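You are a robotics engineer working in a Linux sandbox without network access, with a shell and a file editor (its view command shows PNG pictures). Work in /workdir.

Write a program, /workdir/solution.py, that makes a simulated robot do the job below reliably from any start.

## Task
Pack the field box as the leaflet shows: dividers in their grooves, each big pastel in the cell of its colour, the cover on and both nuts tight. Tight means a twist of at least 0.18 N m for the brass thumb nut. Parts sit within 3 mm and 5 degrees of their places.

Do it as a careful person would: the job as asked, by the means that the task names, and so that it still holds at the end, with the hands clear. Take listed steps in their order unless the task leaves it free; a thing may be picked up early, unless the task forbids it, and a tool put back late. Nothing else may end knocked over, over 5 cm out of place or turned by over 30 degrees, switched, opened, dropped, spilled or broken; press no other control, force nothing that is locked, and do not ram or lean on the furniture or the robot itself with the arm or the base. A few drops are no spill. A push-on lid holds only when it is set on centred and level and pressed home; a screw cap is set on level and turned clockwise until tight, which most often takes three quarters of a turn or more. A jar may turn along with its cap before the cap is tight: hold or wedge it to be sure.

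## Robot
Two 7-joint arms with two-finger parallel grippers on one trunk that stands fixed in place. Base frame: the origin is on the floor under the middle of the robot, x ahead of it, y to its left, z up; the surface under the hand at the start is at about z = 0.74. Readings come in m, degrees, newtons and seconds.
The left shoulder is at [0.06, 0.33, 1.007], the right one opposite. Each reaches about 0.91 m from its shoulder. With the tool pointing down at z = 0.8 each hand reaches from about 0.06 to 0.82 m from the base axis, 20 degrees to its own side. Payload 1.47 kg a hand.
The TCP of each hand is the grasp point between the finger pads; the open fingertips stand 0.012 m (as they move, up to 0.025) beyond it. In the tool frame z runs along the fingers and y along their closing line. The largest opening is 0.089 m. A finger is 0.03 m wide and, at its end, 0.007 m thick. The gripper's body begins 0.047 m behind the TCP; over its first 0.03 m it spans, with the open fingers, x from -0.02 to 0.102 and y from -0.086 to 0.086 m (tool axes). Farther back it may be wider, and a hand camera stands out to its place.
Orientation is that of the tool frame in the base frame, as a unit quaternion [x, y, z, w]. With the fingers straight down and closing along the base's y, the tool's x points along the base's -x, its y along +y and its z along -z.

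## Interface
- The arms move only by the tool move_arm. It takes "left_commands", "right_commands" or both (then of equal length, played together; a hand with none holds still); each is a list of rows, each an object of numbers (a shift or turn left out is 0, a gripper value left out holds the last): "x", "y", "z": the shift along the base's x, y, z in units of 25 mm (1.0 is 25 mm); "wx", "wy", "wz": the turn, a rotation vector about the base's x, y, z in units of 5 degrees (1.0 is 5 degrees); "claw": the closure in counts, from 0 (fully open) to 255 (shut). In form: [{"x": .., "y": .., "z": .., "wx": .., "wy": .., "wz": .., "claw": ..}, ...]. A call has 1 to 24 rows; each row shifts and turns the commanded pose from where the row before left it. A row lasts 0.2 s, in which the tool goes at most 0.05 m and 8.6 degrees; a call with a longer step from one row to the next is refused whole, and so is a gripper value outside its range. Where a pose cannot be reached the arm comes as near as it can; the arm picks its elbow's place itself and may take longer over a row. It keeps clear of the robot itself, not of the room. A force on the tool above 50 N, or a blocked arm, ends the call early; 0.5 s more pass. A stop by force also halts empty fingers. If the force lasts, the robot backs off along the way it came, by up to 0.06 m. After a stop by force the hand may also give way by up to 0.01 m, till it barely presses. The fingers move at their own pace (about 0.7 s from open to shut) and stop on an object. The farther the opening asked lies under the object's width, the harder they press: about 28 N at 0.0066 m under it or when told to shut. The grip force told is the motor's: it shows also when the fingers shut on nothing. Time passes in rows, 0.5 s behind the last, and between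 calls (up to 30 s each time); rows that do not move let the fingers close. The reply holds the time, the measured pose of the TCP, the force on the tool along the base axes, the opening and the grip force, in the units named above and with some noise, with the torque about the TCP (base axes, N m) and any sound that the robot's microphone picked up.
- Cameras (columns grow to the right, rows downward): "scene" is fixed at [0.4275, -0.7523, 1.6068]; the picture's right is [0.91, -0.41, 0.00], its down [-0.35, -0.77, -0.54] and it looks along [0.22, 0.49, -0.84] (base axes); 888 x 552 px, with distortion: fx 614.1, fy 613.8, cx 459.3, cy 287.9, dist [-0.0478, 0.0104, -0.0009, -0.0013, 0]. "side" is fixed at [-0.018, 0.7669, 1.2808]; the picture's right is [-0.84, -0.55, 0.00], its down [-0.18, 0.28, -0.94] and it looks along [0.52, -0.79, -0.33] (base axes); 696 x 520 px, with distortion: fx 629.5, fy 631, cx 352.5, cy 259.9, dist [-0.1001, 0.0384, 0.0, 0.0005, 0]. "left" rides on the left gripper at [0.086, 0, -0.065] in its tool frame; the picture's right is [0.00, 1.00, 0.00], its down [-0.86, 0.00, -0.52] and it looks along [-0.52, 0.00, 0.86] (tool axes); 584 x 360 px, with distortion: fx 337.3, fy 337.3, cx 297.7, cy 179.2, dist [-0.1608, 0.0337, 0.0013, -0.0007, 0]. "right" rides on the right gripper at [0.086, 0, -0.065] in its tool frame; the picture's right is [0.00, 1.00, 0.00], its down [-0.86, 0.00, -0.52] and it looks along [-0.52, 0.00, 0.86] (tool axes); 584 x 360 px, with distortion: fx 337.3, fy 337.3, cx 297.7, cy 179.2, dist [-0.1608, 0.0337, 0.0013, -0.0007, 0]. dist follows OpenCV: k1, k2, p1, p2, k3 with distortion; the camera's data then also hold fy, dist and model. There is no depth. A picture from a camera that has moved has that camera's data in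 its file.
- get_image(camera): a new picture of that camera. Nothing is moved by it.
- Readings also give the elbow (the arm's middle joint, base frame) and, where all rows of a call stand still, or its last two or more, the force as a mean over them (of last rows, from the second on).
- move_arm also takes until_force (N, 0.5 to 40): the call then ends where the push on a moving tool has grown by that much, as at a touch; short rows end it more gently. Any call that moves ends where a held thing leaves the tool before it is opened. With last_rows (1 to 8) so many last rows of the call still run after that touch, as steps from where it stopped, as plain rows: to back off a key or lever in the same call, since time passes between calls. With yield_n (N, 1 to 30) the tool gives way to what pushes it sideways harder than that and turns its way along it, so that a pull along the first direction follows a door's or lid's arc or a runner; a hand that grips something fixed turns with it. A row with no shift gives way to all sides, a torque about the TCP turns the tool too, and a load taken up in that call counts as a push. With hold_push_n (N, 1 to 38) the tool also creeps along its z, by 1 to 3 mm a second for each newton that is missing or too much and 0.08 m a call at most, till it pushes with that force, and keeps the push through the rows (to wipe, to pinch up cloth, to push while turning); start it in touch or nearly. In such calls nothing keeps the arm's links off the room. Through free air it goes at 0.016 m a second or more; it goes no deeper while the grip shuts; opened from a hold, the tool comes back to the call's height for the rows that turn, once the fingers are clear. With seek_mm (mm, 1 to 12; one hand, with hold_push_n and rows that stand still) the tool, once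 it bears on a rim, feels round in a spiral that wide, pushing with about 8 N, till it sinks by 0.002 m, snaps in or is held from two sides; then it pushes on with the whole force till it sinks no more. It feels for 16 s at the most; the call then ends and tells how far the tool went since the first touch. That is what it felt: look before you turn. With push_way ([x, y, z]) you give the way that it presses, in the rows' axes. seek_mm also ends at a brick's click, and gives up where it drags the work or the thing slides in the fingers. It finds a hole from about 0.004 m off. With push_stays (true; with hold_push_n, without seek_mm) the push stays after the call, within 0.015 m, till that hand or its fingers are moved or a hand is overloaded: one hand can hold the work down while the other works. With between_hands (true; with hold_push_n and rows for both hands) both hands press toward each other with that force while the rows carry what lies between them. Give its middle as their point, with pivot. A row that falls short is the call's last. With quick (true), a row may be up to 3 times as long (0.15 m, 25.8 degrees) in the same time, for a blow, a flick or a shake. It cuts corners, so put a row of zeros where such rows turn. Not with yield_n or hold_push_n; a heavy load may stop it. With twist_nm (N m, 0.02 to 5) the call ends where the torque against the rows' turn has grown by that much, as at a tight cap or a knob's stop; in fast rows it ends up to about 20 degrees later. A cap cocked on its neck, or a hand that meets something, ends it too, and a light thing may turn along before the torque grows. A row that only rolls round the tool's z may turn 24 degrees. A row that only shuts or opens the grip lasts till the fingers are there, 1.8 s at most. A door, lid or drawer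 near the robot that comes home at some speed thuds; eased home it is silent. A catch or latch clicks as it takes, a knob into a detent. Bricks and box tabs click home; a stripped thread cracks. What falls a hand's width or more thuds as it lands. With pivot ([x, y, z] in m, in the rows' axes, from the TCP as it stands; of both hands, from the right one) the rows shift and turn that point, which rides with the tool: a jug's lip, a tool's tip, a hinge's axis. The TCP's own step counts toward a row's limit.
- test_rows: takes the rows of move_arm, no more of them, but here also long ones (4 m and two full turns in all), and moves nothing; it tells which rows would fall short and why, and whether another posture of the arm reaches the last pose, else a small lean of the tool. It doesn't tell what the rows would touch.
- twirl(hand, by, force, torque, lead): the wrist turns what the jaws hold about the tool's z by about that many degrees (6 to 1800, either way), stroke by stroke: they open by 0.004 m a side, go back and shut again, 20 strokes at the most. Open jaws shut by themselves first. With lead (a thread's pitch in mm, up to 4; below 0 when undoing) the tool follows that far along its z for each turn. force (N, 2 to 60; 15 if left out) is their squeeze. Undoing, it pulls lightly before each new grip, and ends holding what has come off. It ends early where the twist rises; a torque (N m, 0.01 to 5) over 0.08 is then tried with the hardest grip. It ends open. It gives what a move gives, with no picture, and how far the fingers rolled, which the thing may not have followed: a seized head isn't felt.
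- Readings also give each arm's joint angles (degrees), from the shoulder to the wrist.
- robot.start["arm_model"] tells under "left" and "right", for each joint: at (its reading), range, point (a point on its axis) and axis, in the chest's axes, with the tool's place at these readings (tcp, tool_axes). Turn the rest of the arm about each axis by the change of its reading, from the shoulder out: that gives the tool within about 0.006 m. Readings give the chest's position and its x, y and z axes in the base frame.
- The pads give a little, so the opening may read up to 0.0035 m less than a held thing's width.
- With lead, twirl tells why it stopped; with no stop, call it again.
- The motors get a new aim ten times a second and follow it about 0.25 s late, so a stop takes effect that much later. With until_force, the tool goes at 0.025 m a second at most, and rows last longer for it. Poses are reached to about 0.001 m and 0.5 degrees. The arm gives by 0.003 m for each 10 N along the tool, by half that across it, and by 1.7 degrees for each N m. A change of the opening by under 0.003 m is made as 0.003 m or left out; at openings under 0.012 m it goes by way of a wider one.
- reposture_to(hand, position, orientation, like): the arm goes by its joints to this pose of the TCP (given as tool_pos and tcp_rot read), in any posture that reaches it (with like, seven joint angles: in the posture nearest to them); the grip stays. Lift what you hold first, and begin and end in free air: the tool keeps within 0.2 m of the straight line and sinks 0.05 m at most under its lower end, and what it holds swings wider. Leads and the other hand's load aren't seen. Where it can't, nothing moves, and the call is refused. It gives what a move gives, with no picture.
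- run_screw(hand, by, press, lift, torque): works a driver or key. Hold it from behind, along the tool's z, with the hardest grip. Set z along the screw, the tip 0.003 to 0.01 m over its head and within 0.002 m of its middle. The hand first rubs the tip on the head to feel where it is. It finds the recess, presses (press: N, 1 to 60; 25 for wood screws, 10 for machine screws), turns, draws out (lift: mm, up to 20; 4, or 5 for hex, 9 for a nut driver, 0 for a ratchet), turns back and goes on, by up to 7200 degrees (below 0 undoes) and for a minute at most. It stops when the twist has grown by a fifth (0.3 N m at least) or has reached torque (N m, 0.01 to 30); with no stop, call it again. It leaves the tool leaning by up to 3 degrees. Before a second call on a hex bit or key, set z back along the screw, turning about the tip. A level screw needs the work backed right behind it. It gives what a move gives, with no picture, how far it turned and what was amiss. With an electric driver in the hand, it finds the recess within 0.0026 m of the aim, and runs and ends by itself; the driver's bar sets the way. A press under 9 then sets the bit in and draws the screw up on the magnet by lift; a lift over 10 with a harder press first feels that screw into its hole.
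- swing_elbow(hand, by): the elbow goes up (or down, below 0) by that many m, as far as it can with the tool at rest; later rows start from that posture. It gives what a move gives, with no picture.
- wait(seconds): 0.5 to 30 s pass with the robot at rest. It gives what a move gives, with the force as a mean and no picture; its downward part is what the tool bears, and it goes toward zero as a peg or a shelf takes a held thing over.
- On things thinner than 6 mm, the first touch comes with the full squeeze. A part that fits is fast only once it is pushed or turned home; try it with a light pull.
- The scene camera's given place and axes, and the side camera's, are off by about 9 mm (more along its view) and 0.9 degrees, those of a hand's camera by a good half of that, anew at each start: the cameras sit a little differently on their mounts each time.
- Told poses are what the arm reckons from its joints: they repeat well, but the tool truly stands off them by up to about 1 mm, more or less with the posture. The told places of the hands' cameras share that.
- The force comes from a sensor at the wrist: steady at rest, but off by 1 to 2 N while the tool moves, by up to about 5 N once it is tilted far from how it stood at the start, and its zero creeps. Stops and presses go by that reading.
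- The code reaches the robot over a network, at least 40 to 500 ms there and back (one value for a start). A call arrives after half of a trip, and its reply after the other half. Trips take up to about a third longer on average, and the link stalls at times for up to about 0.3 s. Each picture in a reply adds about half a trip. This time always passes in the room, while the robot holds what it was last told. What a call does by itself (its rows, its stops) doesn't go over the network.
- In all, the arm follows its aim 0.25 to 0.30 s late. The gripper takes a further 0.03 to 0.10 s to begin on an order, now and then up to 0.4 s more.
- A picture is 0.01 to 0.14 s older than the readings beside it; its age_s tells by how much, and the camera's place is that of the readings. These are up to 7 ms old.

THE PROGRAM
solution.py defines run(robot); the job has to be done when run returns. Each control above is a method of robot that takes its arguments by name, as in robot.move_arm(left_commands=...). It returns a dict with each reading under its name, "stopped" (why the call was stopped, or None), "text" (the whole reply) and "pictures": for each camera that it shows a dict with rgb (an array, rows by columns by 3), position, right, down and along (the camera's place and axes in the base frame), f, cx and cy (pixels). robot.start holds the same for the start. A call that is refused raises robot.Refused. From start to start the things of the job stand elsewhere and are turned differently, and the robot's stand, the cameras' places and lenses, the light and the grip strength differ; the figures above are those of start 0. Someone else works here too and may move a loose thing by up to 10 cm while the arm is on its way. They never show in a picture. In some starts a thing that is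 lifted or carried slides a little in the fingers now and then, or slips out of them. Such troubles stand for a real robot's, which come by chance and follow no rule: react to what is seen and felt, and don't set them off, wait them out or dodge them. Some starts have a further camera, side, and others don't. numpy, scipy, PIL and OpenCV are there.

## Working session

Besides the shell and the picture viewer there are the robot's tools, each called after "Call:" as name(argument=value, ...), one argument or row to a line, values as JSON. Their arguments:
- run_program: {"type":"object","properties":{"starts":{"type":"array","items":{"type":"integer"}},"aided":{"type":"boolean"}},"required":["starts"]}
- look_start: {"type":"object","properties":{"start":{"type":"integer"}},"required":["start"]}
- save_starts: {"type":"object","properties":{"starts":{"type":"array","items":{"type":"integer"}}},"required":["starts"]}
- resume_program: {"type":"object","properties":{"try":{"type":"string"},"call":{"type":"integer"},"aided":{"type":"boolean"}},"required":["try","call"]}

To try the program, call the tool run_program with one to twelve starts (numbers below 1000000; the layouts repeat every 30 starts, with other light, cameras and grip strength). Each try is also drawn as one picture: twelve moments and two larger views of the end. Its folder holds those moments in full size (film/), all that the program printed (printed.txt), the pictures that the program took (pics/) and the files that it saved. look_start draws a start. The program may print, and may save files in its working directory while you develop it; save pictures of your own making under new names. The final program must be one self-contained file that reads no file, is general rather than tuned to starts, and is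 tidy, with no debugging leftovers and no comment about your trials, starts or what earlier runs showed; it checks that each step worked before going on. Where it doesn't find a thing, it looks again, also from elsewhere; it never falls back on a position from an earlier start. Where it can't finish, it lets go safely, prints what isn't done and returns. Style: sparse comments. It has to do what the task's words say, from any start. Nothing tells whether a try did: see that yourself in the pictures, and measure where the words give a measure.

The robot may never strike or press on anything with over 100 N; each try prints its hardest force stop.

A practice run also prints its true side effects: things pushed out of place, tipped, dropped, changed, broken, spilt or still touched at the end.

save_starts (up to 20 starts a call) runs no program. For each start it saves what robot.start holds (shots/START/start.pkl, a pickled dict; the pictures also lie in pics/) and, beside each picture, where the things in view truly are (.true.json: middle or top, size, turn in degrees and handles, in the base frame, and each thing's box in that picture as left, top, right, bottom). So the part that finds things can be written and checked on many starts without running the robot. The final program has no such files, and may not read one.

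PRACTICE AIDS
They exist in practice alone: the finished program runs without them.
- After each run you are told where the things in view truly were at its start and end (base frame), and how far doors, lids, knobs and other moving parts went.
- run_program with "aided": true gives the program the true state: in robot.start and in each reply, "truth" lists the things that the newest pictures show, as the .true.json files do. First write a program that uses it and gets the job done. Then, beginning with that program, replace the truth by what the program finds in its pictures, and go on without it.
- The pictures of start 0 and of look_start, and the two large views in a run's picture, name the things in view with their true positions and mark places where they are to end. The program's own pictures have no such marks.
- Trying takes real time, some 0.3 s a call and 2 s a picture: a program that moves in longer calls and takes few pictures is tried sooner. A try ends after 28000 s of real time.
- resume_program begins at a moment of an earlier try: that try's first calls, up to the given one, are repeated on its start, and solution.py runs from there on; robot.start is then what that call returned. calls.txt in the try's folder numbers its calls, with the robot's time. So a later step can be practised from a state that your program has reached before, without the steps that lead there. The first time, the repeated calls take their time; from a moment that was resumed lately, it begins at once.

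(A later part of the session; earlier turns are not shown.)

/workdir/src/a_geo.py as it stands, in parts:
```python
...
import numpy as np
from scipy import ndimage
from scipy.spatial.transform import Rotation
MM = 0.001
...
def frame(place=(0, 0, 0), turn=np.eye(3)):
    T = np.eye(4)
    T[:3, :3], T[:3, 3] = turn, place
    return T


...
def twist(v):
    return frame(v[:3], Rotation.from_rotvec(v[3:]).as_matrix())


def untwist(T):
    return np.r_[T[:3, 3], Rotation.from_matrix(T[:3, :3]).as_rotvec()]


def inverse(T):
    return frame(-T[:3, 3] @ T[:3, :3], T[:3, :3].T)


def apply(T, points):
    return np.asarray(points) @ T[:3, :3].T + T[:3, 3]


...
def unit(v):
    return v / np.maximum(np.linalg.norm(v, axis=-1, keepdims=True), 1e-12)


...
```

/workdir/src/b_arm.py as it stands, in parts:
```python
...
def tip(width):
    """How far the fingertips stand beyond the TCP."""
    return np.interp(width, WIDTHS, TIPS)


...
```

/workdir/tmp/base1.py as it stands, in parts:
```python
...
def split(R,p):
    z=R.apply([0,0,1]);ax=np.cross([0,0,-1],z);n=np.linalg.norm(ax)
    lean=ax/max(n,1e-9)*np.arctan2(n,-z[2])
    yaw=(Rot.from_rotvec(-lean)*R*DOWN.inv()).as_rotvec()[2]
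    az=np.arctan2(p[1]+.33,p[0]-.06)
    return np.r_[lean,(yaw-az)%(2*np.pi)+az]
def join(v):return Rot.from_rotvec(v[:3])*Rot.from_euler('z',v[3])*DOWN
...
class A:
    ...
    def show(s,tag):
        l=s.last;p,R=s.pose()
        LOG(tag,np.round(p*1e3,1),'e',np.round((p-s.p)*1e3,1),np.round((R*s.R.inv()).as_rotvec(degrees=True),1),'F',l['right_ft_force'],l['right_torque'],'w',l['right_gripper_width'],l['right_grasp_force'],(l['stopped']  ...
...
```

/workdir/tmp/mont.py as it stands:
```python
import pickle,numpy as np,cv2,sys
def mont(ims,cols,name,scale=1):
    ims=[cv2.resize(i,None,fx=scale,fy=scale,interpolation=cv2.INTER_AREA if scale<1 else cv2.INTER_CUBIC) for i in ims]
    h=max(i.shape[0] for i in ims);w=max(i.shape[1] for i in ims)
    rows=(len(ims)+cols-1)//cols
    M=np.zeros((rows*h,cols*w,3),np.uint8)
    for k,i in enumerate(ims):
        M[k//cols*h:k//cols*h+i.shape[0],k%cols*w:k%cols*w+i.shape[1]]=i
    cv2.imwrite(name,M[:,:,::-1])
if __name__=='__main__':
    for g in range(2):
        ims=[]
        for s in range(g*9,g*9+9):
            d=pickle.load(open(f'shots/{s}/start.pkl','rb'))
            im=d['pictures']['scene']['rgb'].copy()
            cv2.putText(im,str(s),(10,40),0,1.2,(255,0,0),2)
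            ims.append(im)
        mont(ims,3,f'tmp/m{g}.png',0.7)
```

```bash
cd /workdir; python - <<'E'
import pickle,numpy as np
for s in (12,17):
  D=pickle.load(open(f'runs/010_start{s}/shots.pkl','rb'))
  for k,x in enumerate(D['shots']):
    r=x['read'];print(k,x['tag'],r['right_tool_pos'],r['right_joint angles'],r['right_elbow'],[l for l in r['text'].split('\n') if not l.startswith(('left','right','chest','time','truth'))][:3] if s==12 else [t['centre'] for t in x['truth'] if 'nut' in t['name']])
E
tail -70 runs/010_start12/calls.txt | cut -c1-150 | head -12
```

```text
0 survey [0.5593, -0.5007, 1.0209] [-4.0, -9.1, -17.0, 128.9, 16.2, 31.7, -33.3] [0.0621, -0.346, 1.3039] []
1 survey [0.561, -0.2192, 1.0208] [-2.1, -12.6, 15.7, 132.9, -8.4, 29.3, 20.8] [0.0461, -0.315, 1.3039] []
2 survey [0.5606, 0.0499, 1.021] [13.2, 15.9, 33.8, 99.4, -40.1, 50.6, 65.8] [0.1719, -0.2739, 1.277] []
3 box [0.6398, -0.1999, 0.8958] [-8.4, 15.3, 20.3, 122.5, -40.7, 15.8, 46.5] [0.186, -0.3299, 1.2769] []
4 box [0.6067, -0.1996, 0.876] [6.7, 12.8, 4.7, 125.5, -128.6, 11.7, 135.7] [0.1751, -0.312, 1.2809] []
5 box [0.6784, -0.2112, 0.8932] [-31.2, 42.8, 50.8, 87.6, -20.6, 58.2, -60.4] [0.2721, -0.411, 1.2001] []
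6 box [0.683, -0.2014, 0.8935] [-19.9, 54.4, 53.0, 64.8, -32.4, 82.6, -113.7] [0.3162, -0.3779, 1.152] []
7 box [0.6881, -0.1997, 0.8941] [-9.4, 36.6, 28.9, 83.7, -20.7, 59.7, 23.9] [0.273, -0.34, 1.215] []
8 box [0.6809, -0.1893, 0.8921] [12.6, 41.6, 8.2, 70.0, -20.4, 75.0, 115.4] [0.2858, -0.2722, 1.192] []
9 box [0.6803, -0.1923, 0.894] [14.5, 45.4, 2.2, 62.1, -10.5, 81.2, 148.6] [0.2969, -0.267, 1.1751] []
10 short divider pre [0.5641, 0.0588, 0.8478] [25.9, 40.6, 16.4, 80.5, -12.3, 60.9, 134.6] [0.259, -0.2168, 1.197] []
11 short divider pre [0.5047, 0.0603, 0.8485] [25.0, 31.6, 19.6, 95.8, -12.3, 54.5, 138.7] [0.2299, -0.2309, 1.231] []
12 field box cover [0.6496, 0.0561, 0.8872] [23.1, 37.0, 17.6, 88.6, -48.4, 38.8, 69.3] [0.2529, -0.2308, 1.211] []
13 brass thumb nut [0.4554, -0.0811, 0.8195] [20.2, 7.1, 11.6, 141.5, -76.9, 17.5, 103.8] [0.1379, -0.29, 1.2911] []
14 brass thumb nut pre [0.4933, -0.0846, 0.8395] [-2.5, 15.2, 31.9, 124.5, -8.4, 38.9, -25.7] [0.181, -0.3079, 1.2778] []
15 long divider [0.5206, -0.2005, 0.8402] [0.3, 5.0, 14.6, 141.7, -24.4, 15.5, 37.2] [0.1359, -0.316, 1.295] []
16 long divider pre [0.549, -0.2008, 0.8479] [7.1, 15.6, 8.1, 118.2, -3.3, 46.4, 107.5] [0.187, -0.3071, 1.2752] []
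17 brass thumb nut [0.4035, -0.3018, 0.7786] [80.7, 88.7, -42.6, 171.2, 21.6, -90.4, 94.4] [0.1419, -0.0459, 0.9751] []
18 brass thumb nut pre [0.4496, -0.3228, 0.8322] [55.5, 61.7, -86.8, 121.1, -109.2, -75.8, 57.4] [0.25, -0.1459, 1.1431] []
19 big brown pastel [0.6781, -0.4274, 0.8217] [26.9, 69.7, -76.1, 89.5, -81.4, -62.7, 111.8] [0.3319, -0.2489, 1.0969] []
20 big brown pastel pre [0.6954, -0.4291, 0.8319] [0.2, 79.7, -76.7, 29.1, -96.6, -78.6, 122.0] [0.3511, -0.38, 1.048] []
21 big purple pastel [0.5279, -0.4379, 0.8221] [40.7, 56.8, -81.2, 132.3, -76.1, -63.6, 79.7] [0.2829, -0.2068, 1.1608] []
22 big purple pastel pre [0.5669, -0.443, 0.8424] [18.3, 66.9, -73.4, 76.5, -112.0, -82.3, 66.9] [0.3369, -0.2908, 1.1078] []
23 short divider [0.4922, -0.4588, 0.8401] [37.8, 54.5, -84.9, 125.2, -95.9, -65.0, 91.2] [0.2831, -0.2231, 1.1729] []
24 short divider pre [0.511, -0.4594, 0.846] [30.1, 81.8, -96.4, 101.7, -94.4, -92.9, 175.2] [0.336, -0.23, 1.054] []
25 big green pastel [0.4104, -0.523, 0.8195] [24.5, 54.8, -83.5, 145.7, -78.0, -73.7, 53.5] [0.3033, -0.2769, 1.1712] []
26 big green pastel pre [0.4476, -0.5265, 0.8385] [17.8, 61.3, -79.7, 104.6, -113.1, -78.4, 38.8] [0.325, -0.299, 1.1391] []
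27 big blue pastel [0.5986, -0.5946, 0.8111] [4.5, 65.1, -68.3, 93.3, -81.7, -66.4, 87.9] [0.337, -0.357, 1.1129] []
28 big blue pastel pre [0.6206, -0.5984, 0.8238] [-18.8, 79.8, -71.3, 28.0, -99.6, -82.3, 98.4] [0.3201, -0.4709, 1.0431] []
29 big orange pastel [0.5159, -0.6157, 0.8109] [-4.8, 47.2, -55.6, 110.3, -90.9, -56.4, 69.5] [0.291, -0.393, 1.184] []
30 big orange pastel pre [0.5516, -0.6196, 0.8307] [-25.8, 80.7, -68.9, 20.5, -107.9, -92.7, 75.5] [0.3019, -0.501, 1.036] []
0 survey [0.5598, -0.5001, 1.0206] [-9.0, -8.7, -12.0, 128.4, 17.2, 32.4, -33.9] [0.065, -0.3419, 1.3039] [[0.508, -0.317, 0.758], [0.51, -0.437, 0.758]]
1 survey [0.5597, -0.2213, 1.0213] [-5.7, -13.2, 19.0, 133.1, -5.6, 29.4, 18.1] [0.0429, -0.311, 1.3039] [[0.508, -0.317, 0.758], [0.51, -0.437, 0.758]]
2 survey [0.5599, 0.0495, 1.0213] [9.8, 16.3, 37.7, 99.7, -41.7, 50.9, 66.8] [0.1751, -0.2781, 1.2769] [[0.508, -0.317, 0.758], [0.51, -0.437, 0.758]]
3 box [0.6409, -0.2992, 0.8964] [-26.1, 13.7, 27.2, 127.1, -30.9, 10.9, 27.6] [0.1739, -0.359, 1.2811] [[0.508, -0.317, 0.758], [0.51, -0.437, 0.758], [0.681, -0.3, 0.777]]
4 box [0.6065, -0.3011, 0.8774] [37.9, 17.9, -37.8, 146.0, -11.5, -31.1, 19.2] [0.182, -0.276, 1.273] [[0.508, -0.317, 0.758], [0.51, -0.437, 0.758]]
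5 box [0.6786, -0.3106, 0.8916] [-46.6, 49.0, 61.7, 87.1, -30.2, 63.6, -63.7] [0.257, -0.4709, 1.1801] [[0.508, -0.317, 0.758], [0.51, -0.437, 0.758], [0.681, -0.3, 0.777]]
6 box [0.6822, -0.3003, 0.8941] [-34.3, 57.8, 64.0, 68.0, -41.4, 85.9, -118.0] [0.3021, -0.4379, 1.1431] [[0.508, -0.317, 0.758], [0.51, -0.437, 0.758], [0.681, -0.3, 0.777]]
7 box [0.6901, -0.3006, 0.8945] [-29.3, 38.4, 42.7, 86.9, -29.2, 60.5, 19.9] [0.262, -0.4031, 1.2129] [[0.508, -0.317, 0.758], [0.51, -0.437, 0.758], [0.681, -0.3, 0.777]]
8 box [0.68, -0.2888, 0.8938] [-6.4, 37.0, 21.3, 79.7, -28.6, 71.0, 112.2] [0.2762, -0.3348, 1.2109] [[0.508, -0.317, 0.758], [0.51, -0.437, 0.758], [0.681, -0.3, 0.777]]
9 box [0.6881, -0.2912, 0.8928] [0.2, 48.1, 13.4, 58.4, -19.5, 86.7, 143.4] [0.312, -0.3169, 1.1652] [[0.508, -0.317, 0.758], [0.51, -0.437, 0.758], [0.681, -0.3, 0.777]]
10 short divider pre [0.5628, -0.0396, 0.8478] [3.6, 32.3, 31.6, 98.3, -20.2, 55.2, 132.8] [0.2519, -0.2899, 1.231] [[0.508, -0.317, 0.758], [0.51, -0.437, 0.758]]
11 short divider pre [0.5055, -0.0414, 0.848] [1.8, 23.2, 33.9, 111.8, -16.5, 49.7, 134.2] [0.2149, -0.2959, 1.259] [[0.508, -0.317, 0.758], [0.51, -0.437, 0.758]]
12 field box cover [0.6509, -0.0444, 0.8875] [-0.9, 30.5, 33.3, 103.3, -57.8, 34.0, 69.2] [0.2471, -0.304, 1.2369] [[0.508, -0.317, 0.758], [0.51, -0.437, 0.758]]
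13 long divider [0.522, -0.3003, 0.841] [-42.7, 2.7, 45.2, 146.5, -11.2, 11.8, 12.7] [0.123, -0.337, 1.298] [[0.508, -0.317, 0.758], [0.51, -0.437, 0.758]]
14 long divider pre [0.5485, -0.3001, 0.8482] [-30.3, 15.5, 35.0, 121.7, -11.9, 46.3, 101.9] [0.1789, -0.3651, 1.278] [[0.508, -0.317, 0.758], [0.51, -0.437, 0.758]]
15 brass thumb nut [0.4666, -0.3169, 0.8189] [-37.7, -1.1, 41.3, 165.3, 4.2, -15.4, -0.6] [0.1079, -0.323, 1.3009] [[0.508, -0.317, 0.758], [0.51, -0.437, 0.758]]
16 brass thumb nut pre [0.505, -0.3208, 0.8397] [26.5, 5.6, -26.8, 134.7, 11.0, 38.2, -68.5] [0.1382, -0.317, 1.2941] [[0.508, -0.317, 0.758], [0.51, -0.437, 0.758]]
17 brass thumb nut [0.4695, -0.4375, 0.8194] [24.8, 2.2, -31.5, 148.0, 100.3, 4.4, -105.6] [0.122, -0.3309, 1.2979] [[0.508, -0.317, 0.758], [0.529, -0.461, 0.758]]
18 brass thumb nut pre [0.5064, -0.4429, 0.8392] [22.9, 10.9, -39.2, 129.6, 17.7, 42.1, -88.7] [0.1612, -0.3231, 1.2871] [[0.508, -0.317, 0.758], [0.529, -0.461, 0.758]]
19 big brown pastel [0.5294, -0.4556, 0.8218] [14.5, 11.0, -23.3, 138.4, 88.0, 8.1, -93.1] [0.165, -0.3241, 1.285] [[0.508, -0.317, 0.758], [0.529, -0.461, 0.758]]
20 big brown pastel pre [0.5669, -0.4614, 0.8426] [16.2, 22.0, -34.6, 114.8, 23.0, 48.0, -91.9] [0.212, -0.3171, 1.2618] [[0.508, -0.317, 0.758], [0.529, -0.461, 0.758]]
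21 big red pastel [0.6116, -0.4631, 0.8213] [12.3, 22.7, -22.4, 124.1, 74.6, 12.1, -76.8] [0.2189, -0.3159, 1.2579] [[0.508, -0.317, 0.758], [0.529, -0.461, 0.758]]
22 big red pastel pre [0.6507, -0.4673, 0.8432] [8.2, 35.9, -28.4, 92.6, 25.5, 56.3, -90.6] [0.2709, -0.325, 1.2171] [[0.508, -0.317, 0.758], [0.529, -0.461, 0.758], [0.681, -0.3, 0.777]]
23 big teal pastel [0.6958, -0.4967, 0.8212] [7.7, 36.0, -23.6, 105.0, 62.4, 20.0, -63.6] [0.2719, -0.3228, 1.216] [[0.508, -0.317, 0.758], [0.529, -0.461, 0.758]]
24 big teal pastel pre [0.7333, -0.5028, 0.8435] [-3.1, 56.2, -25.1, 56.4, 27.0, 71.2, -86.8] [0.3278, -0.367, 1.13] [[0.508, -0.317, 0.758], [0.529, -0.461, 0.758]]
25 big purple pastel [0.5287, -0.5365, 0.8221] [1.0, 14.2, -22.7, 133.8, 79.5, 15.8, -94.8] [0.179, -0.3481, 1.279] [[0.508, -0.317, 0.758], [0.529, -0.461, 0.758]]
26 big purple pastel pre [0.5661, -0.5418, 0.8421] [3.7, 26.4, -31.3, 107.7, 23.5, 51.3, -99.7] [0.2321, -0.346, 1.2489] [[0.508, -0.317, 0.758], [0.529, -0.461, 0.758]]
27 big orange pastel [0.4383, -0.5579, 0.8225] [-0.7, 3.0, -29.5, 146.5, 79.2, 16.5, -104.3] [0.1209, -0.3569, 1.297] [[0.508, -0.317, 0.758], [0.529, -0.461, 0.758]]
28 big orange pastel pre [0.4766, -0.5626, 0.8425] [3.2, 14.0, -35.1, 124.5, 18.3, 45.6, -104.4] [0.1741, -0.354, 1.281] [[0.508, -0.317, 0.758], [0.529, -0.461, 0.758]]
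29 short divider [0.4911, -0.5603, 0.8404] [6.7, 8.9, -35.5, 136.5, 38.9, 23.2, -61.7] [0.15, -0.3502, 1.2899] [[0.508, -0.317, 0.758], [0.529, -0.461, 0.758]]
30 short divider pre [0.5183, -0.5606, 0.8469] [23.2, 27.3, -54.2, 115.4, 28.2, 51.5, 43.6] [0.225, -0.3059, 1.2529] [[0.508, -0.317, 0.758], [0.529, -0.461, 0.758]]
31 big green pastel [0.6134, -0.6065, 0.822] [-12.8, 28.7, -15.0, 112.5, 62.7, 21.4, -80.2] [0.2379, -0.384, 1.24] [[0.508, -0.317, 0.758], [0.529, -0.461, 0.758]]
32 big green pastel pre [0.6505, -0.6138, 0.843] [-14.7, 45.5, -19.0, 73.6, 20.9, 64.4, -97.7] [0.291, -0.4089, 1.1769] [[0.508, -0.317, 0.758], [0.529, -0.461, 0.758]]
33 big yellow pastel [0.4525, -0.7178, 0.8114] [-31.1, 22.2, -18.5, 122.2, 67.1, 31.4, -104.7] [0.1849, -0.425, 1.2599] [[0.508, -0.317, 0.758], [0.529, -0.461, 0.758]]
34 big yellow pastel pre [0.4899, -0.7244, 0.8323] [-23.8, 33.7, -24.5, 96.2, 21.6, 56.2, -117.6] [0.2361, -0.432, 1.224] [[0.508, -0.317, 0.758], [0.529, -0.461, 0.758]]
1 3.4 s move_arm
2 7.3 s reposture_to
3 10.1 s move_arm
4 10.5 s get_image
5 14.6 s move_arm
6 15.0 s get_image
7 18.0 s move_arm
8 18.5 s get_image
9 21.7 s move_arm
10 22.1 s get_image
11 24.9 s move_arm
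12 25.4 s get_image
```

```bash
cd /workdir; cat > tmp/ds.py <<'E'
import pickle,glob,sys,cv2,numpy as np
sys.path.insert(0,'/workdir/tmp')
from mont import mont
STARTS=[2, 3, 9, 12, 14, 16, 17, 22, 23, 25, 28, 6]
def load(s):return pickle.load(open(f'/workdir/runs/010_start{s}/shots.pkl','rb'))
def lab(im,t):return cv2.putText(np.ascontiguousarray(im).copy(),str(t),(5,18),0,.6,(255,0,0),2)
E
python - <<'E'
import sys;sys.path.insert(0,'/workdir/tmp')
from ds import *
ims=[]
for s in STARTS:
    for k,x in enumerate(load(s)['shots']):
        if 'nut' in x['tag']:ims.append(lab(x['pic']['rgb'][110:250,227:367],f'{s}.{k}'))
mont(ims,8,'tmp/a.png',1.7)
ims=[]
for s in (2,17,25,16):
    for k,x in enumerate(load(s)['shots'][:3]):ims.append(lab(x['pic']['rgb'],f'{s}.{k}'))
mont(ims,3,'tmp/b.png',1)
E
```

```text
(no output)
```

View /workdir/tmp/a.png

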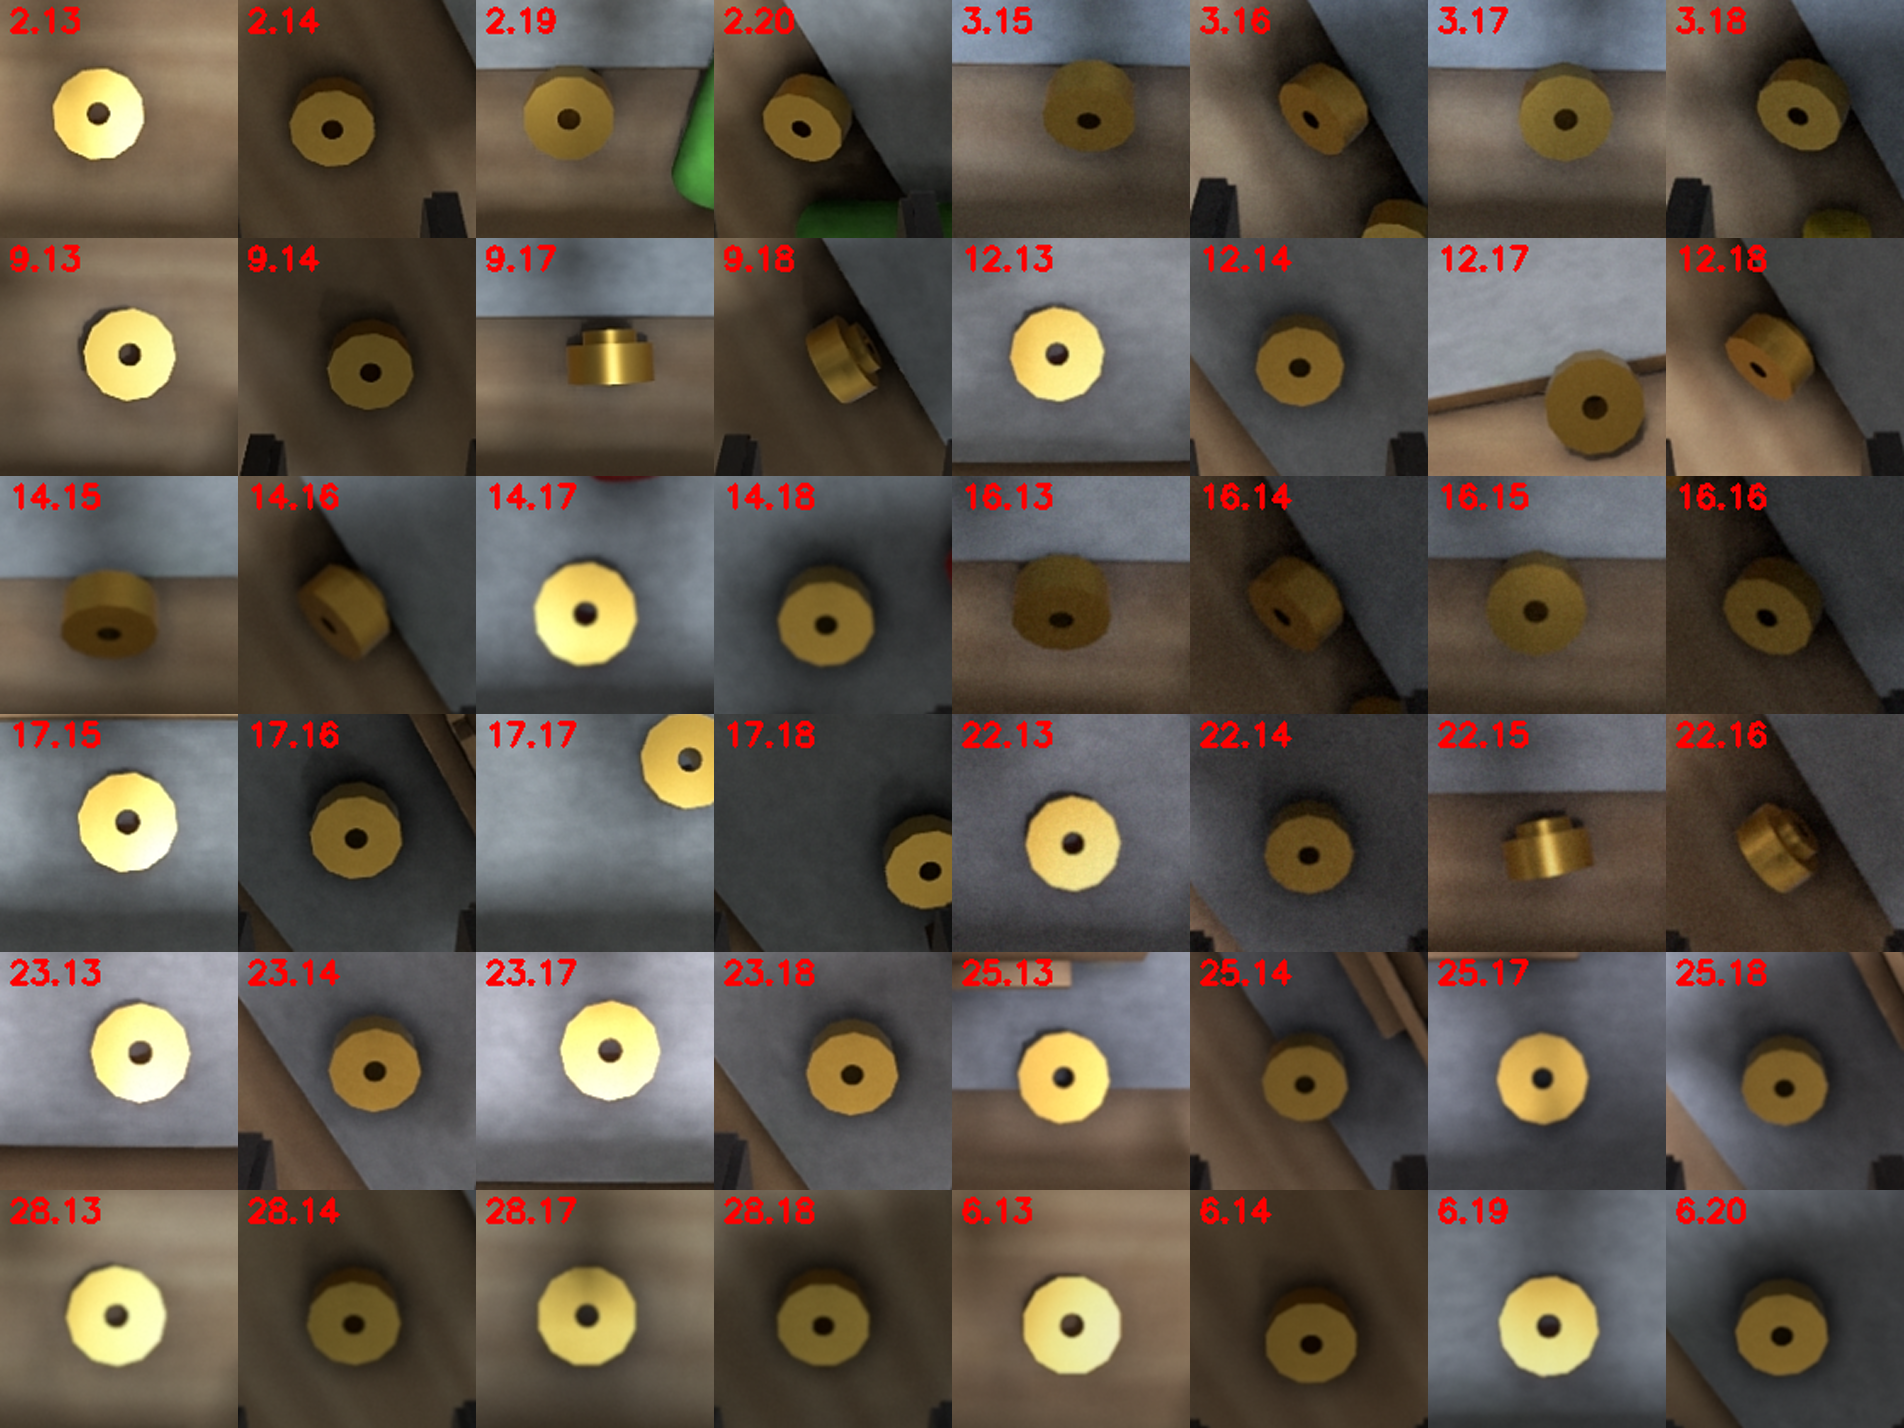

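View /workdir/tmp/b.png

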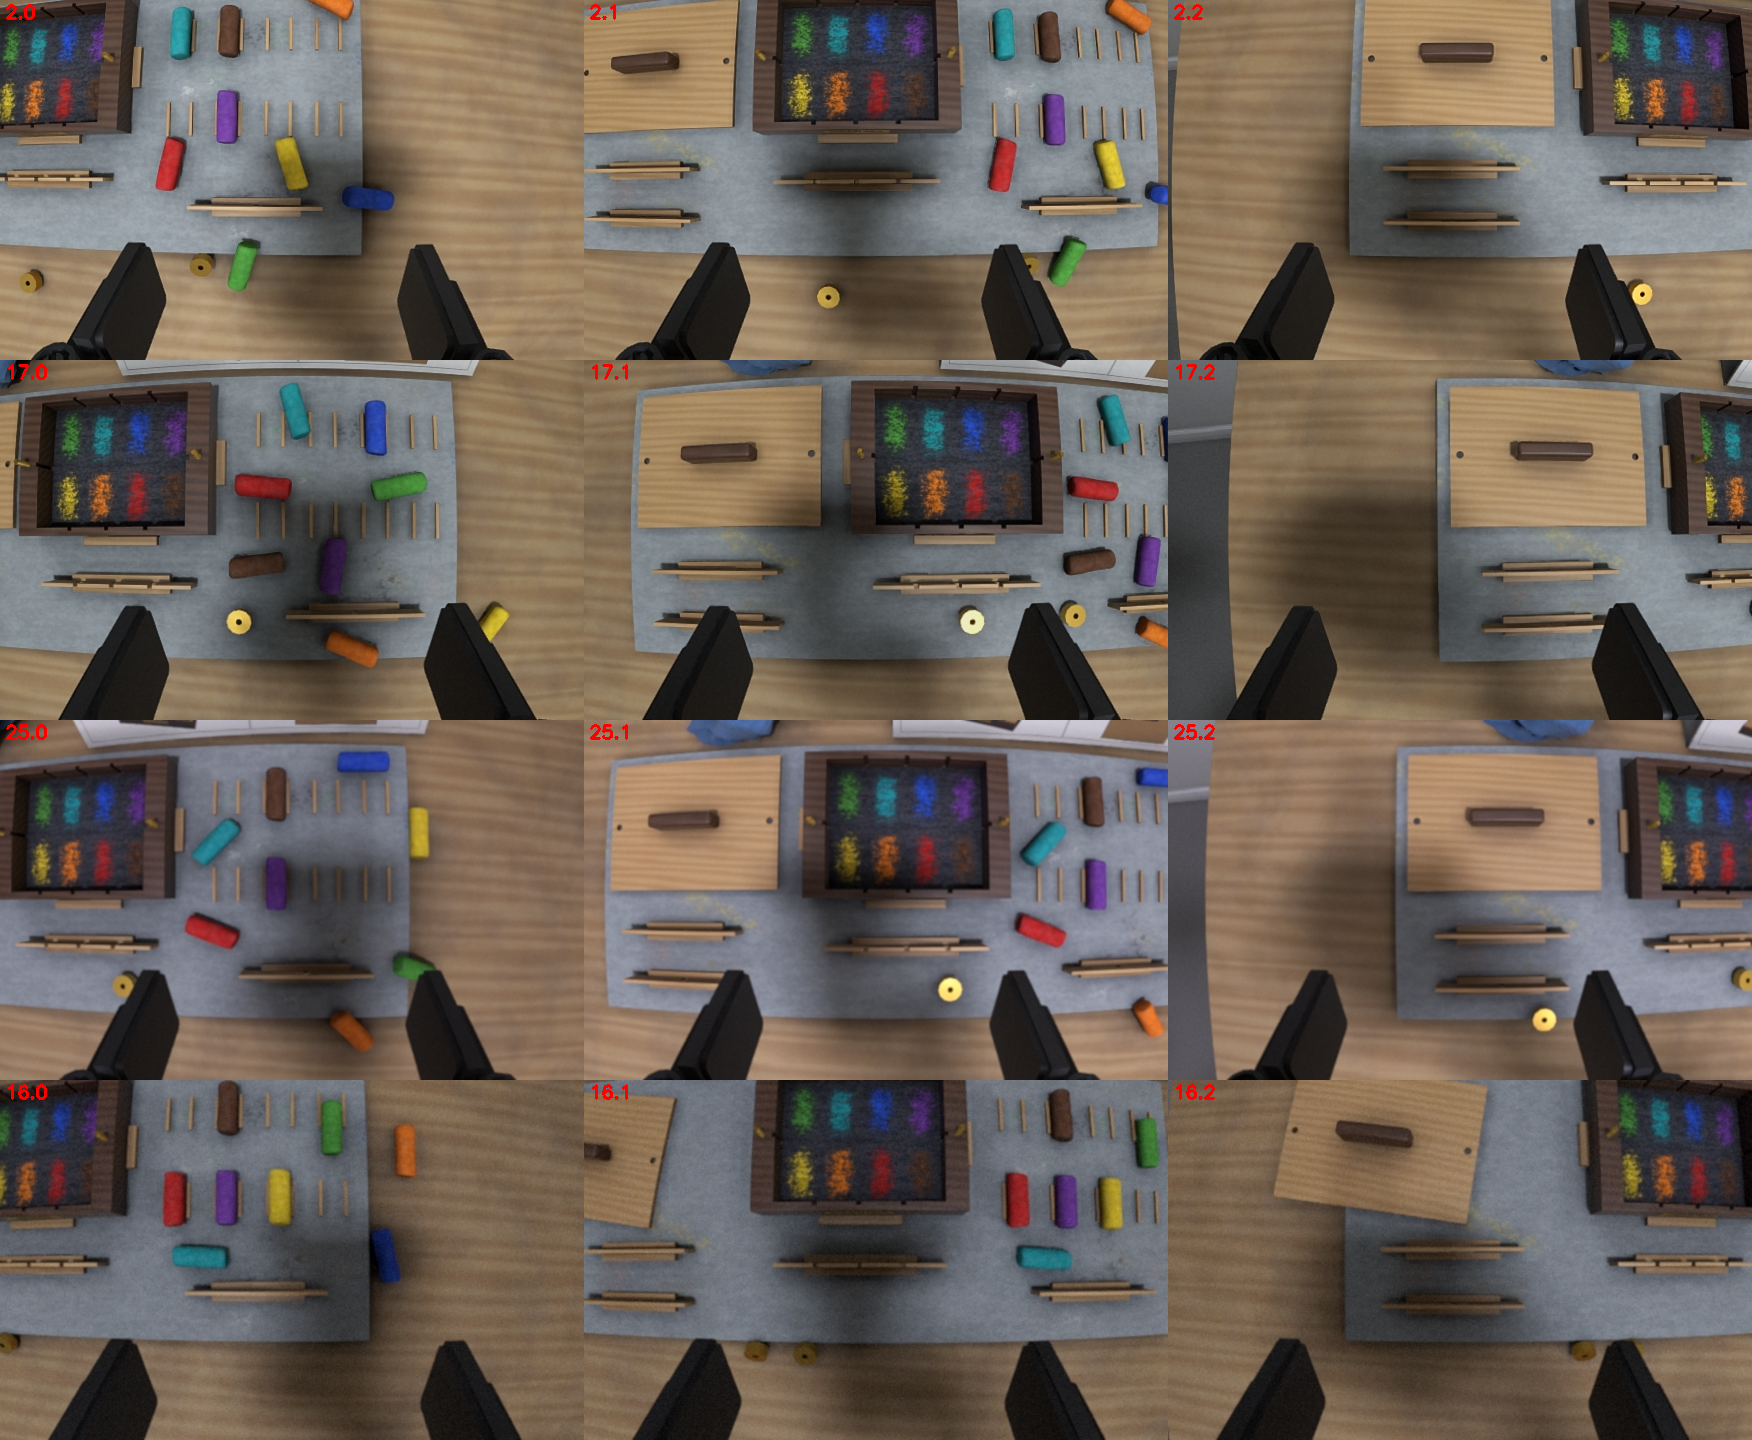

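```bash
cd /workdir; cat > src/c_shapes.py <<'E'


# ---------------------------------------------------------------- shapes (sizes in mm)

def block(x, y, z):
    return np.array([x, y, z], float).T * MM


def ring(a, b, z, n):
    t = np.arange(n) * 2 * np.pi / n
    return np.c_[a * np.cos(t), b * np.sin(t), np.full(n, z)]


def outline(x, y, z):
    return [(x, y, z), (-x, y, z), (-x, -y, z), (x, -y, z), (x, y, z)]


def mirrored(lines):
    return [np.array(line) * (sx, sy, 1) for line in lines for sx, sy in ((1, 1), (-1, -1))]


def hidden(eye, points, blocks):
    """Which points have one of the blocks between themselves and the eye."""
    if not len(blocks):
        return np.zeros(len(points), bool)
    ray = unit(eye - points) + 1e-9
    t = (np.asarray(blocks)[:, :, None] - points) / ray
    enter, leave = t.min(1).max(2), t.max(1).min(2)
    return ((leave - np.maximum(enter, 0) > 0.3 * MM) & (enter < np.linalg.norm(eye - points, axis=1))).any(0)


class Shape:
    """Sharp edges, the hull of a rounded body, and the blocks that can hide them."""

    def __init__(self, lines=(), blocks=(), rounds=(), spacing=4.0):
        self.blocks = [b + np.array([[0.05], [-0.05]]) * MM for b in blocks]
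        rows = [row for line in lines for a, b in zip(line, line[1:]) for row in self.cut(a, b, spacing)]
        for points in rounds:
            hull = ConvexHull(points)
            for i, j in np.ndindex(len(hull.simplices), 3):
                k = hull.neighbors[i, j]
                one, other = hull.equations[[i, k], :3]
                if i < k and one @ other < 0.9999:
                    rows += self.cut(*points[np.delete(hull.simplices[i], j)], spacing, one, other)
        self.points, self.halves, self.one, self.other = np.array(rows).transpose(1, 0, 2)

    @staticmethod
    def cut(a, b, spacing, one=np.zeros(3), other=np.zeros(3)):
        a, b = np.array(a, float), np.array(b, float)
        n = max(1, round(np.linalg.norm(b - a) / spacing))
        return [((a + (b - a) * (i + 0.5) / n) * MM, (b - a) / n / 2 * MM, one, other) for i in range(n)]

    def seen_from(self, eye):
        """The middles and half lengths of the visible pieces of edge, and which way is out on an outline."""
        one, other = (np.sum((eye - self.points) * n, 1) for n in (self.one, self.other))
        keep = np.flatnonzero(one * other <= 0)
        keep = keep[~hidden(eye, self.points[keep], self.blocks)]
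        return self.points[keep], self.halves[keep], (self.one + self.other)[keep]


def hand_blocks(width, margin=0.0):
    """The fingers and the gripper's body in the tool frame."""
    y, z = width / 2 / MM, tip(width) / MM
    half = [block((-15, 15), (y, y + 7), (z - 40, z)), block((-8, 8), (y, y + 14), (z - 45, z - 9.5)),
            block((-18, 18), (y, y + 30), (-47, z - 40))]
    both = half + [np.sort(b * (1, -1, 1), 0) for b in half]
    return [b + [[-margin], [margin]] for b in both]


def box_shape(inner_x=70, inner_y=86, groove=2.4, deep=3.5, high=34, outer_x=79, outer_y=110, pitch=44, stud=100):
    """The origin is the middle of the rim; x points away from the robot."""
    side = [(inner_x, -inner_y, 0)]
    for y in (-pitch, 0, pitch):
        side += [(inner_x + d, y + s * groove, 0) for d, s in ((0, -1), (deep, -1), (deep, 1), (0, 1))]
    side += [(inner_x, inner_y, 0)]
    side += [(s * groove, inner_y + d, 0) for d, s in ((0, 1), (deep, 1), (deep, -1), (0, -1))]
    side += [(-inner_x, inner_y, 0)]
    corners = [[(outer_x, s * outer_y, 0), (outer_x, s * outer_y, -high)] for s in (1, -1)]
    studs = [np.r_[ring(3, 3, 0, 16), ring(3, 3, 18.5, 16)] + (0, s * stud, 0) for s in (1, -1)]
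    body = block((-outer_x, outer_x), (-outer_y, outer_y), (-high, 0))
    return Shape(mirrored([side] + corners) + [outline(outer_x, outer_y, 0)], [body], studs)
E
sed -i 's/^from scipy import ndimage/from scipy import ndimage\nfrom scipy.spatial import ConvexHull/' src/a_geo.py
cat > src/d_view.py <<'E'


# ---------------------------------------------------------------- pictures and edge fitting

MOUNT = frame((0.08625, 0, -0.06381), np.array([[0, -0.85592, -0.51711], [1, 0, 0], [0, -0.51711, 0.85592]]))


def sample(image, uv):
    uv = np.asarray(uv, np.float32)
    flat = uv.reshape(len(uv), -1, 2)
    values = cv2.remap(image, flat, None, cv2.INTER_LINEAR, borderMode=cv2.BORDER_REPLICATE)
    return values.reshape(uv.shape[:-1] + image.shape[2:])


class View:
    """A picture of the hand camera with the pose it was taken from."""

    def __init__(self, picture, width, mount=MOUNT):
        self.rgb = picture["rgb"].astype(np.float32)
        self.image = cv2.GaussianBlur(self.rgb, (0, 0), 0.7)
        axes = Rotation.from_matrix(np.c_[picture["right"], picture["down"], picture["along"]]).as_matrix()
        self.tool = frame(picture["position"], axes) @ inverse(MOUNT)
        self.focal = np.array([picture["f"], picture.get("fy", picture["f"])])
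        self.centre = np.array([picture["cx"], picture["cy"]])
        self.dist = np.array(picture.get("dist", np.zeros(5)), float)
        self.width, self.mount = width, mount

    @property
    def camera(self):
        return self.tool @ self.mount

    def pixels(self, points):
        """Where points in the camera's frame show."""
        x, y = np.clip(np.moveaxis(points[..., :2] / np.maximum(points[..., 2:], MM), -1, 0), -2, 2)
        k1, k2, p1, p2, k3 = self.dist
        r = x * x + y * y
        g = 1 + r * (k1 + r * (k2 + r * k3))
        bent = [x * g + 2 * p1 * x * y + p2 * (r + 2 * x * x), y * g + p1 * (r + 2 * y * y) + 2 * p2 * x * y]
        return np.stack(bent, -1) * self.focal + self.centre

    def project(self, points):
        return self.pixels(apply(inverse(self.camera), points))

    def inside(self, uv, margin=2):
        return ((uv > margin) & (uv < np.array(self.rgb.shape[1::-1]) - 1 - margin)).all(-1)

    def shows(self, points, covers=(), margin=1.5 * MM):
        """Which points are in the picture, behind neither the fingers nor the covers (pose, blocks)."""
        ok = self.inside(self.project(points), 4)
        for T, blocks in [(self.tool, hand_blocks(self.width, margin)), *covers]:
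            ok &= ~hidden(apply(inverse(T), self.camera[:3, 3]), apply(inverse(T), points), blocks)
        return ok

    def edges(self, shape, T, reach, covers=(), image=None, margin=1.5 * MM):
        """Seeks each visible piece of edge within `reach` pixels.

        Returns the pieces, how their pixel offsets change as they move, the offsets and their weights.
        With a one-channel image only steps that fall outwards across the outline count.
        """
        to_camera = inverse(self.camera) @ T
        points, halves, outward = shape.seen_from(inverse(to_camera)[:3, 3])
        ok = self.shows(apply(T, points), covers, margin)
        points, halves, outward = points[ok], halves[ok], outward[ok]
        if not len(points):
            return points, points, np.zeros(0), np.zeros(0)
        uv = self.pixels(apply(to_camera, points))
        slope = np.stack([self.pixels(apply(to_camera, points + 1e-5 * d)) - uv for d in np.eye(3)], 2) / 1e-5
        along = np.einsum("nij,nj->ni", slope, halves)
        normal = unit(along[:, ::-1] * (1, -1))
        normal[np.einsum("ni,nij,nj->n", normal, slope, outward) < 0] *= -1
        steps = np.arange(-reach - 1, reach + 1.1, 0.5)
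        grid = (uv[:, None, None] + steps[:, None, None] * normal[:, None, None]
                + np.linspace(-0.7, 0.7, 5)[:, None] * along[:, None, None])
        profile = sample(self.image if image is None else image, grid).mean(2)
        change = profile[:, :-2] - profile[:, 2:]
        if image is None:
            change = np.linalg.norm(change, axis=2)
            strength = change / (profile[:, 1:-1].mean(2) * 0.08 + 2)
        else:
            strength = change / 0.06
        left, mid, right = change[:, :-2], change[:, 1:-1], change[:, 2:]
        merit = ((mid > left) & (mid >= right)) * strength[:, 1:-1] * np.exp(-(steps[2:-2] / reach) ** 2)
        at = np.arange(len(uv)), merit.argmax(1)
        offset = steps[2:-2][at[1]] + 0.25 * (right[at] - left[at]) / np.maximum(2 * mid[at] - left[at] - right[at], 1e-6)
        weight = np.clip(strength[:, 1:-1][at] - 0.4, 0, 1) * (merit[at] > 0)
        length = np.minimum(np.linalg.norm(along, axis=1) / 2, 1)
        return points, np.einsum("ni,nij->nj", normal, slope), np.where(weight > 0, offset, 99), weight * length


def motion_rows(points, slopes):
    return np.c_[slopes, np.cross(points, slopes)]


def solve(rows, offsets, weights, drift, spread, scale):
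    """A robust step that closes the offsets, held back by a prior of the given spread."""
    step = np.zeros(len(spread))
    for _ in range(4):
        w = weights / (1 + ((offsets - rows @ step) / scale) ** 2) ** 2 / scale ** 2
        step = np.linalg.solve(rows.T * w @ rows + np.diag(spread ** -2.0), rows.T * w @ offsets - drift / spread ** 2)
    return step


def spread(mm, degrees):
    return np.r_[np.broadcast_to(mm, 3) * MM, np.radians(np.broadcast_to(degrees, 3))]


def fit(views, shape, guess, prior, reaches=(8, 5, 3, 2.5, 2.5), images=None, **options):
    """Refines a pose on the edges in the views; returns it and the share of edges that agree."""
    T = guess
    for reach in reaches:
        found = [v.edges(shape, T, reach, image=i, **options) for v, i in zip(views, images or [None] * len(views))]
        points, slopes, offsets, weights = map(np.concatenate, zip(*found))
        if len(points) < 8:
            return T, 0.0
        rows = motion_rows(points, slopes)
        step = solve(rows, offsets, weights, untwist(inverse(guess) @ T), prior, reach * 0.35)
        T = T @ twist(step)
    return T, float(np.mean(np.exp(-(offsets - rows @ step) ** 2 / 2) * (weights > 0)))


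def calibrate(views, shape, T):
    """Finds how the camera sits on the hand together with the pose of a shape seen from all round."""
    guess, mount = T, MOUNT
    prior = np.r_[spread(30, (0.05, 0.05, 10)), spread(15, 2)]
    for reach in (24, 24, 16, 16, 10, 6, 4, 3, 2.5, 2.5):
        rows, offsets, weights = [], [], []
        for view in views:
            view.mount = mount
            points, slopes, offset, weight = view.edges(shape, T, reach, margin=reach * MM)
            to_camera = inverse(view.camera) @ T
            seen = motion_rows(apply(to_camera, points), slopes @ to_camera[:3, :3].T)
            rows.append(np.c_[motion_rows(points, slopes), -seen])
            offsets.append(offset)
            weights.append(weight)
        rows, offsets, weights = map(np.concatenate, (rows, offsets, weights))
        drift = np.r_[untwist(inverse(guess) @ T), untwist(inverse(MOUNT) @ mount)]
        step = solve(rows, offsets, weights, drift, prior, reach * 0.35)
        T, mount = T @ twist(step[:6]), mount @ twist(step[6:])
    for view in views:
        view.mount = mount
    return mount, T, float(np.mean(np.abs(offsets) < 1.2))
E
cat > tmp/build.sh <<'E'
#!/bin/bash
cd /workdir; cat src/[a-z]_*.py > tmp/core.py
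E
chmod +x tmp/build.sh; tmp/build.sh
cat >> tmp/ds.py <<'E'
from core import *
def views(s,tag=None,mount=MOUNT):
    return [View(x['pic'],x['read']['right_gripper_width'],mount) for x in load(s)['shots'] if tag is None or x['tag']==tag]
def true_box(s):
    ld=[t for t in load(s)['truth'] if t['name']=='long divider'][0]['centre'];return frame([ld[0]+.133,ld[1],.785])
def draw(v,items,scale=2,crop=None,gam=.7,blocks=False):
    im=cv2.resize((255*(v.rgb/255)**gam).astype(np.uint8),None,fx=scale,fy=scale,interpolation=cv2.INTER_CUBIC)
    for shape,T,*c in items:
        p,h,_=shape.seen_from(apply(inverse(T),v.camera[:3,3]));ok=v.shows(apply(T,p),margin=0)
        for a,b in zip(v.project(apply(T,(p-h*.5)[ok])),v.project(apply(T,(p+h*.5)[ok]))):
            cv2.line(im,tuple(np.int32(((a+.5)*scale-.5)*16)),tuple(np.int32(((b+.5)*scale-.5)*16)),c[0] if c else (0,255,0),1,cv2.LINE_AA,4)
    if blocks:
        for b in hand_blocks(v.width):
            C=np.array([[b[i,0],b[j,1],b[k,2]] for i in (0,1) for j in (0,1) for k in (0,1)]);
            for i in range(8):
                for d in (1,2,4):
                    if not i&d:cv2.polylines(im,[np.int32(((v.project(apply(v.tool,np.linspace(C[i],C[i+d],8)))+.5)*scale-.5)*16)],False,(255,0,255),1,cv2.LINE_AA,4)
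    if crop is not None:
        u,w=np.int32(v.project(np.array(crop[0]))*scale);r=crop[1]*scale;im=cv2.copyMakeBorder(im,r,r,r,r,0);u=np.clip(u,0,im.shape[1]-2*r);w=np.clip(w,0,im.shape[0]-2*r);im=im[w:w+2*r,u:u+2*r]
    return im
def fmt(T):
    v=untwist(T);return '[%s | %s]'%(' '.join('%.2f'%x for x in v[:3]*1e3),' '.join('%.2f'%x for x in np.degrees(v[3:])))
E
cat > tmp/t1.py <<'E'
import sys;sys.path.insert(0,'/workdir/tmp')
from ds import *
import time
B=box_shape();M={}
for s in STARTS:
    V=views(s,'box');t=time.time()
    m,T,q=calibrate(V,B,true_box(s)@twist([.004,-.003,.003,0,0,.01]));M[s]=m,T
    print(s,fmt(inverse(MOUNT)@m),fmt(inverse(true_box(s))@T),round(q,2),round(time.time()-t,1))
pickle.dump(M,open('tmp/cal.pkl','wb'))
mont([draw(v,[(B,T)],blocks=True) for v in V[:6]],2,'tmp/a.png',.8)
E
python tmp/t1.py
```

```text
2 [7.94 1.46 -9.74 | 0.19 -0.46 1.03] [-0.92 0.52 -1.18 | 0.02 0.13 -1.14] 0.94 0.4
3 [-4.80 2.96 -2.62 | -0.24 -0.21 -1.02] [-0.29 0.32 -1.14 | -0.03 0.02 0.15] 0.94 0.4
9 [-4.80 -0.52 -9.63 | -0.09 0.34 0.09] [0.01 -0.25 -0.83 | -0.06 -0.01 0.13] 0.94 0.4
12 [4.84 1.26 -6.47 | 0.41 -0.26 0.02] [0.17 0.29 -0.90 | -0.06 -0.02 0.27] 0.95 0.3
14 [4.71 -4.23 6.01 | 0.23 -0.44 0.48] [-0.01 -0.13 -0.21 | 0.02 0.02 -0.00] 0.86 0.4
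16 [3.96 -1.09 8.04 | 0.26 -0.29 -0.02] [0.31 0.47 -1.92 | 0.07 -0.01 -0.23] 0.92 0.4
17 [2.98 2.16 3.36 | 0.02 -0.42 2.29] [-0.22 -1.41 -1.50 | 0.02 -0.06 -1.89] 0.83 0.3
22 [-1.89 -4.95 -5.33 | -0.41 0.73 -0.52] [-0.42 -0.04 -1.55 | -0.11 0.08 0.85] 0.91 0.4
23 [-4.23 3.52 2.39 | -0.15 0.24 -0.60] [0.59 -1.13 -1.39 | -0.03 -0.03 0.14] 0.94 0.3
25 [10.54 -6.19 -7.54 | -0.69 -2.08 -2.63] [3.75 -0.66 -5.02 | 0.01 -0.01 4.10] 0.39 0.3
28 [0.66 -2.15 2.71 | -0.09 0.20 -1.41] [0.38 0.65 -1.74 | -0.06 0.01 1.47] 0.91 0.4
6 [0.48 -3.99 0.28 | 0.32 -0.21 0.64] [-0.47 0.54 0.06 | -0.00 0.05 -0.24] 0.93 0.3
```

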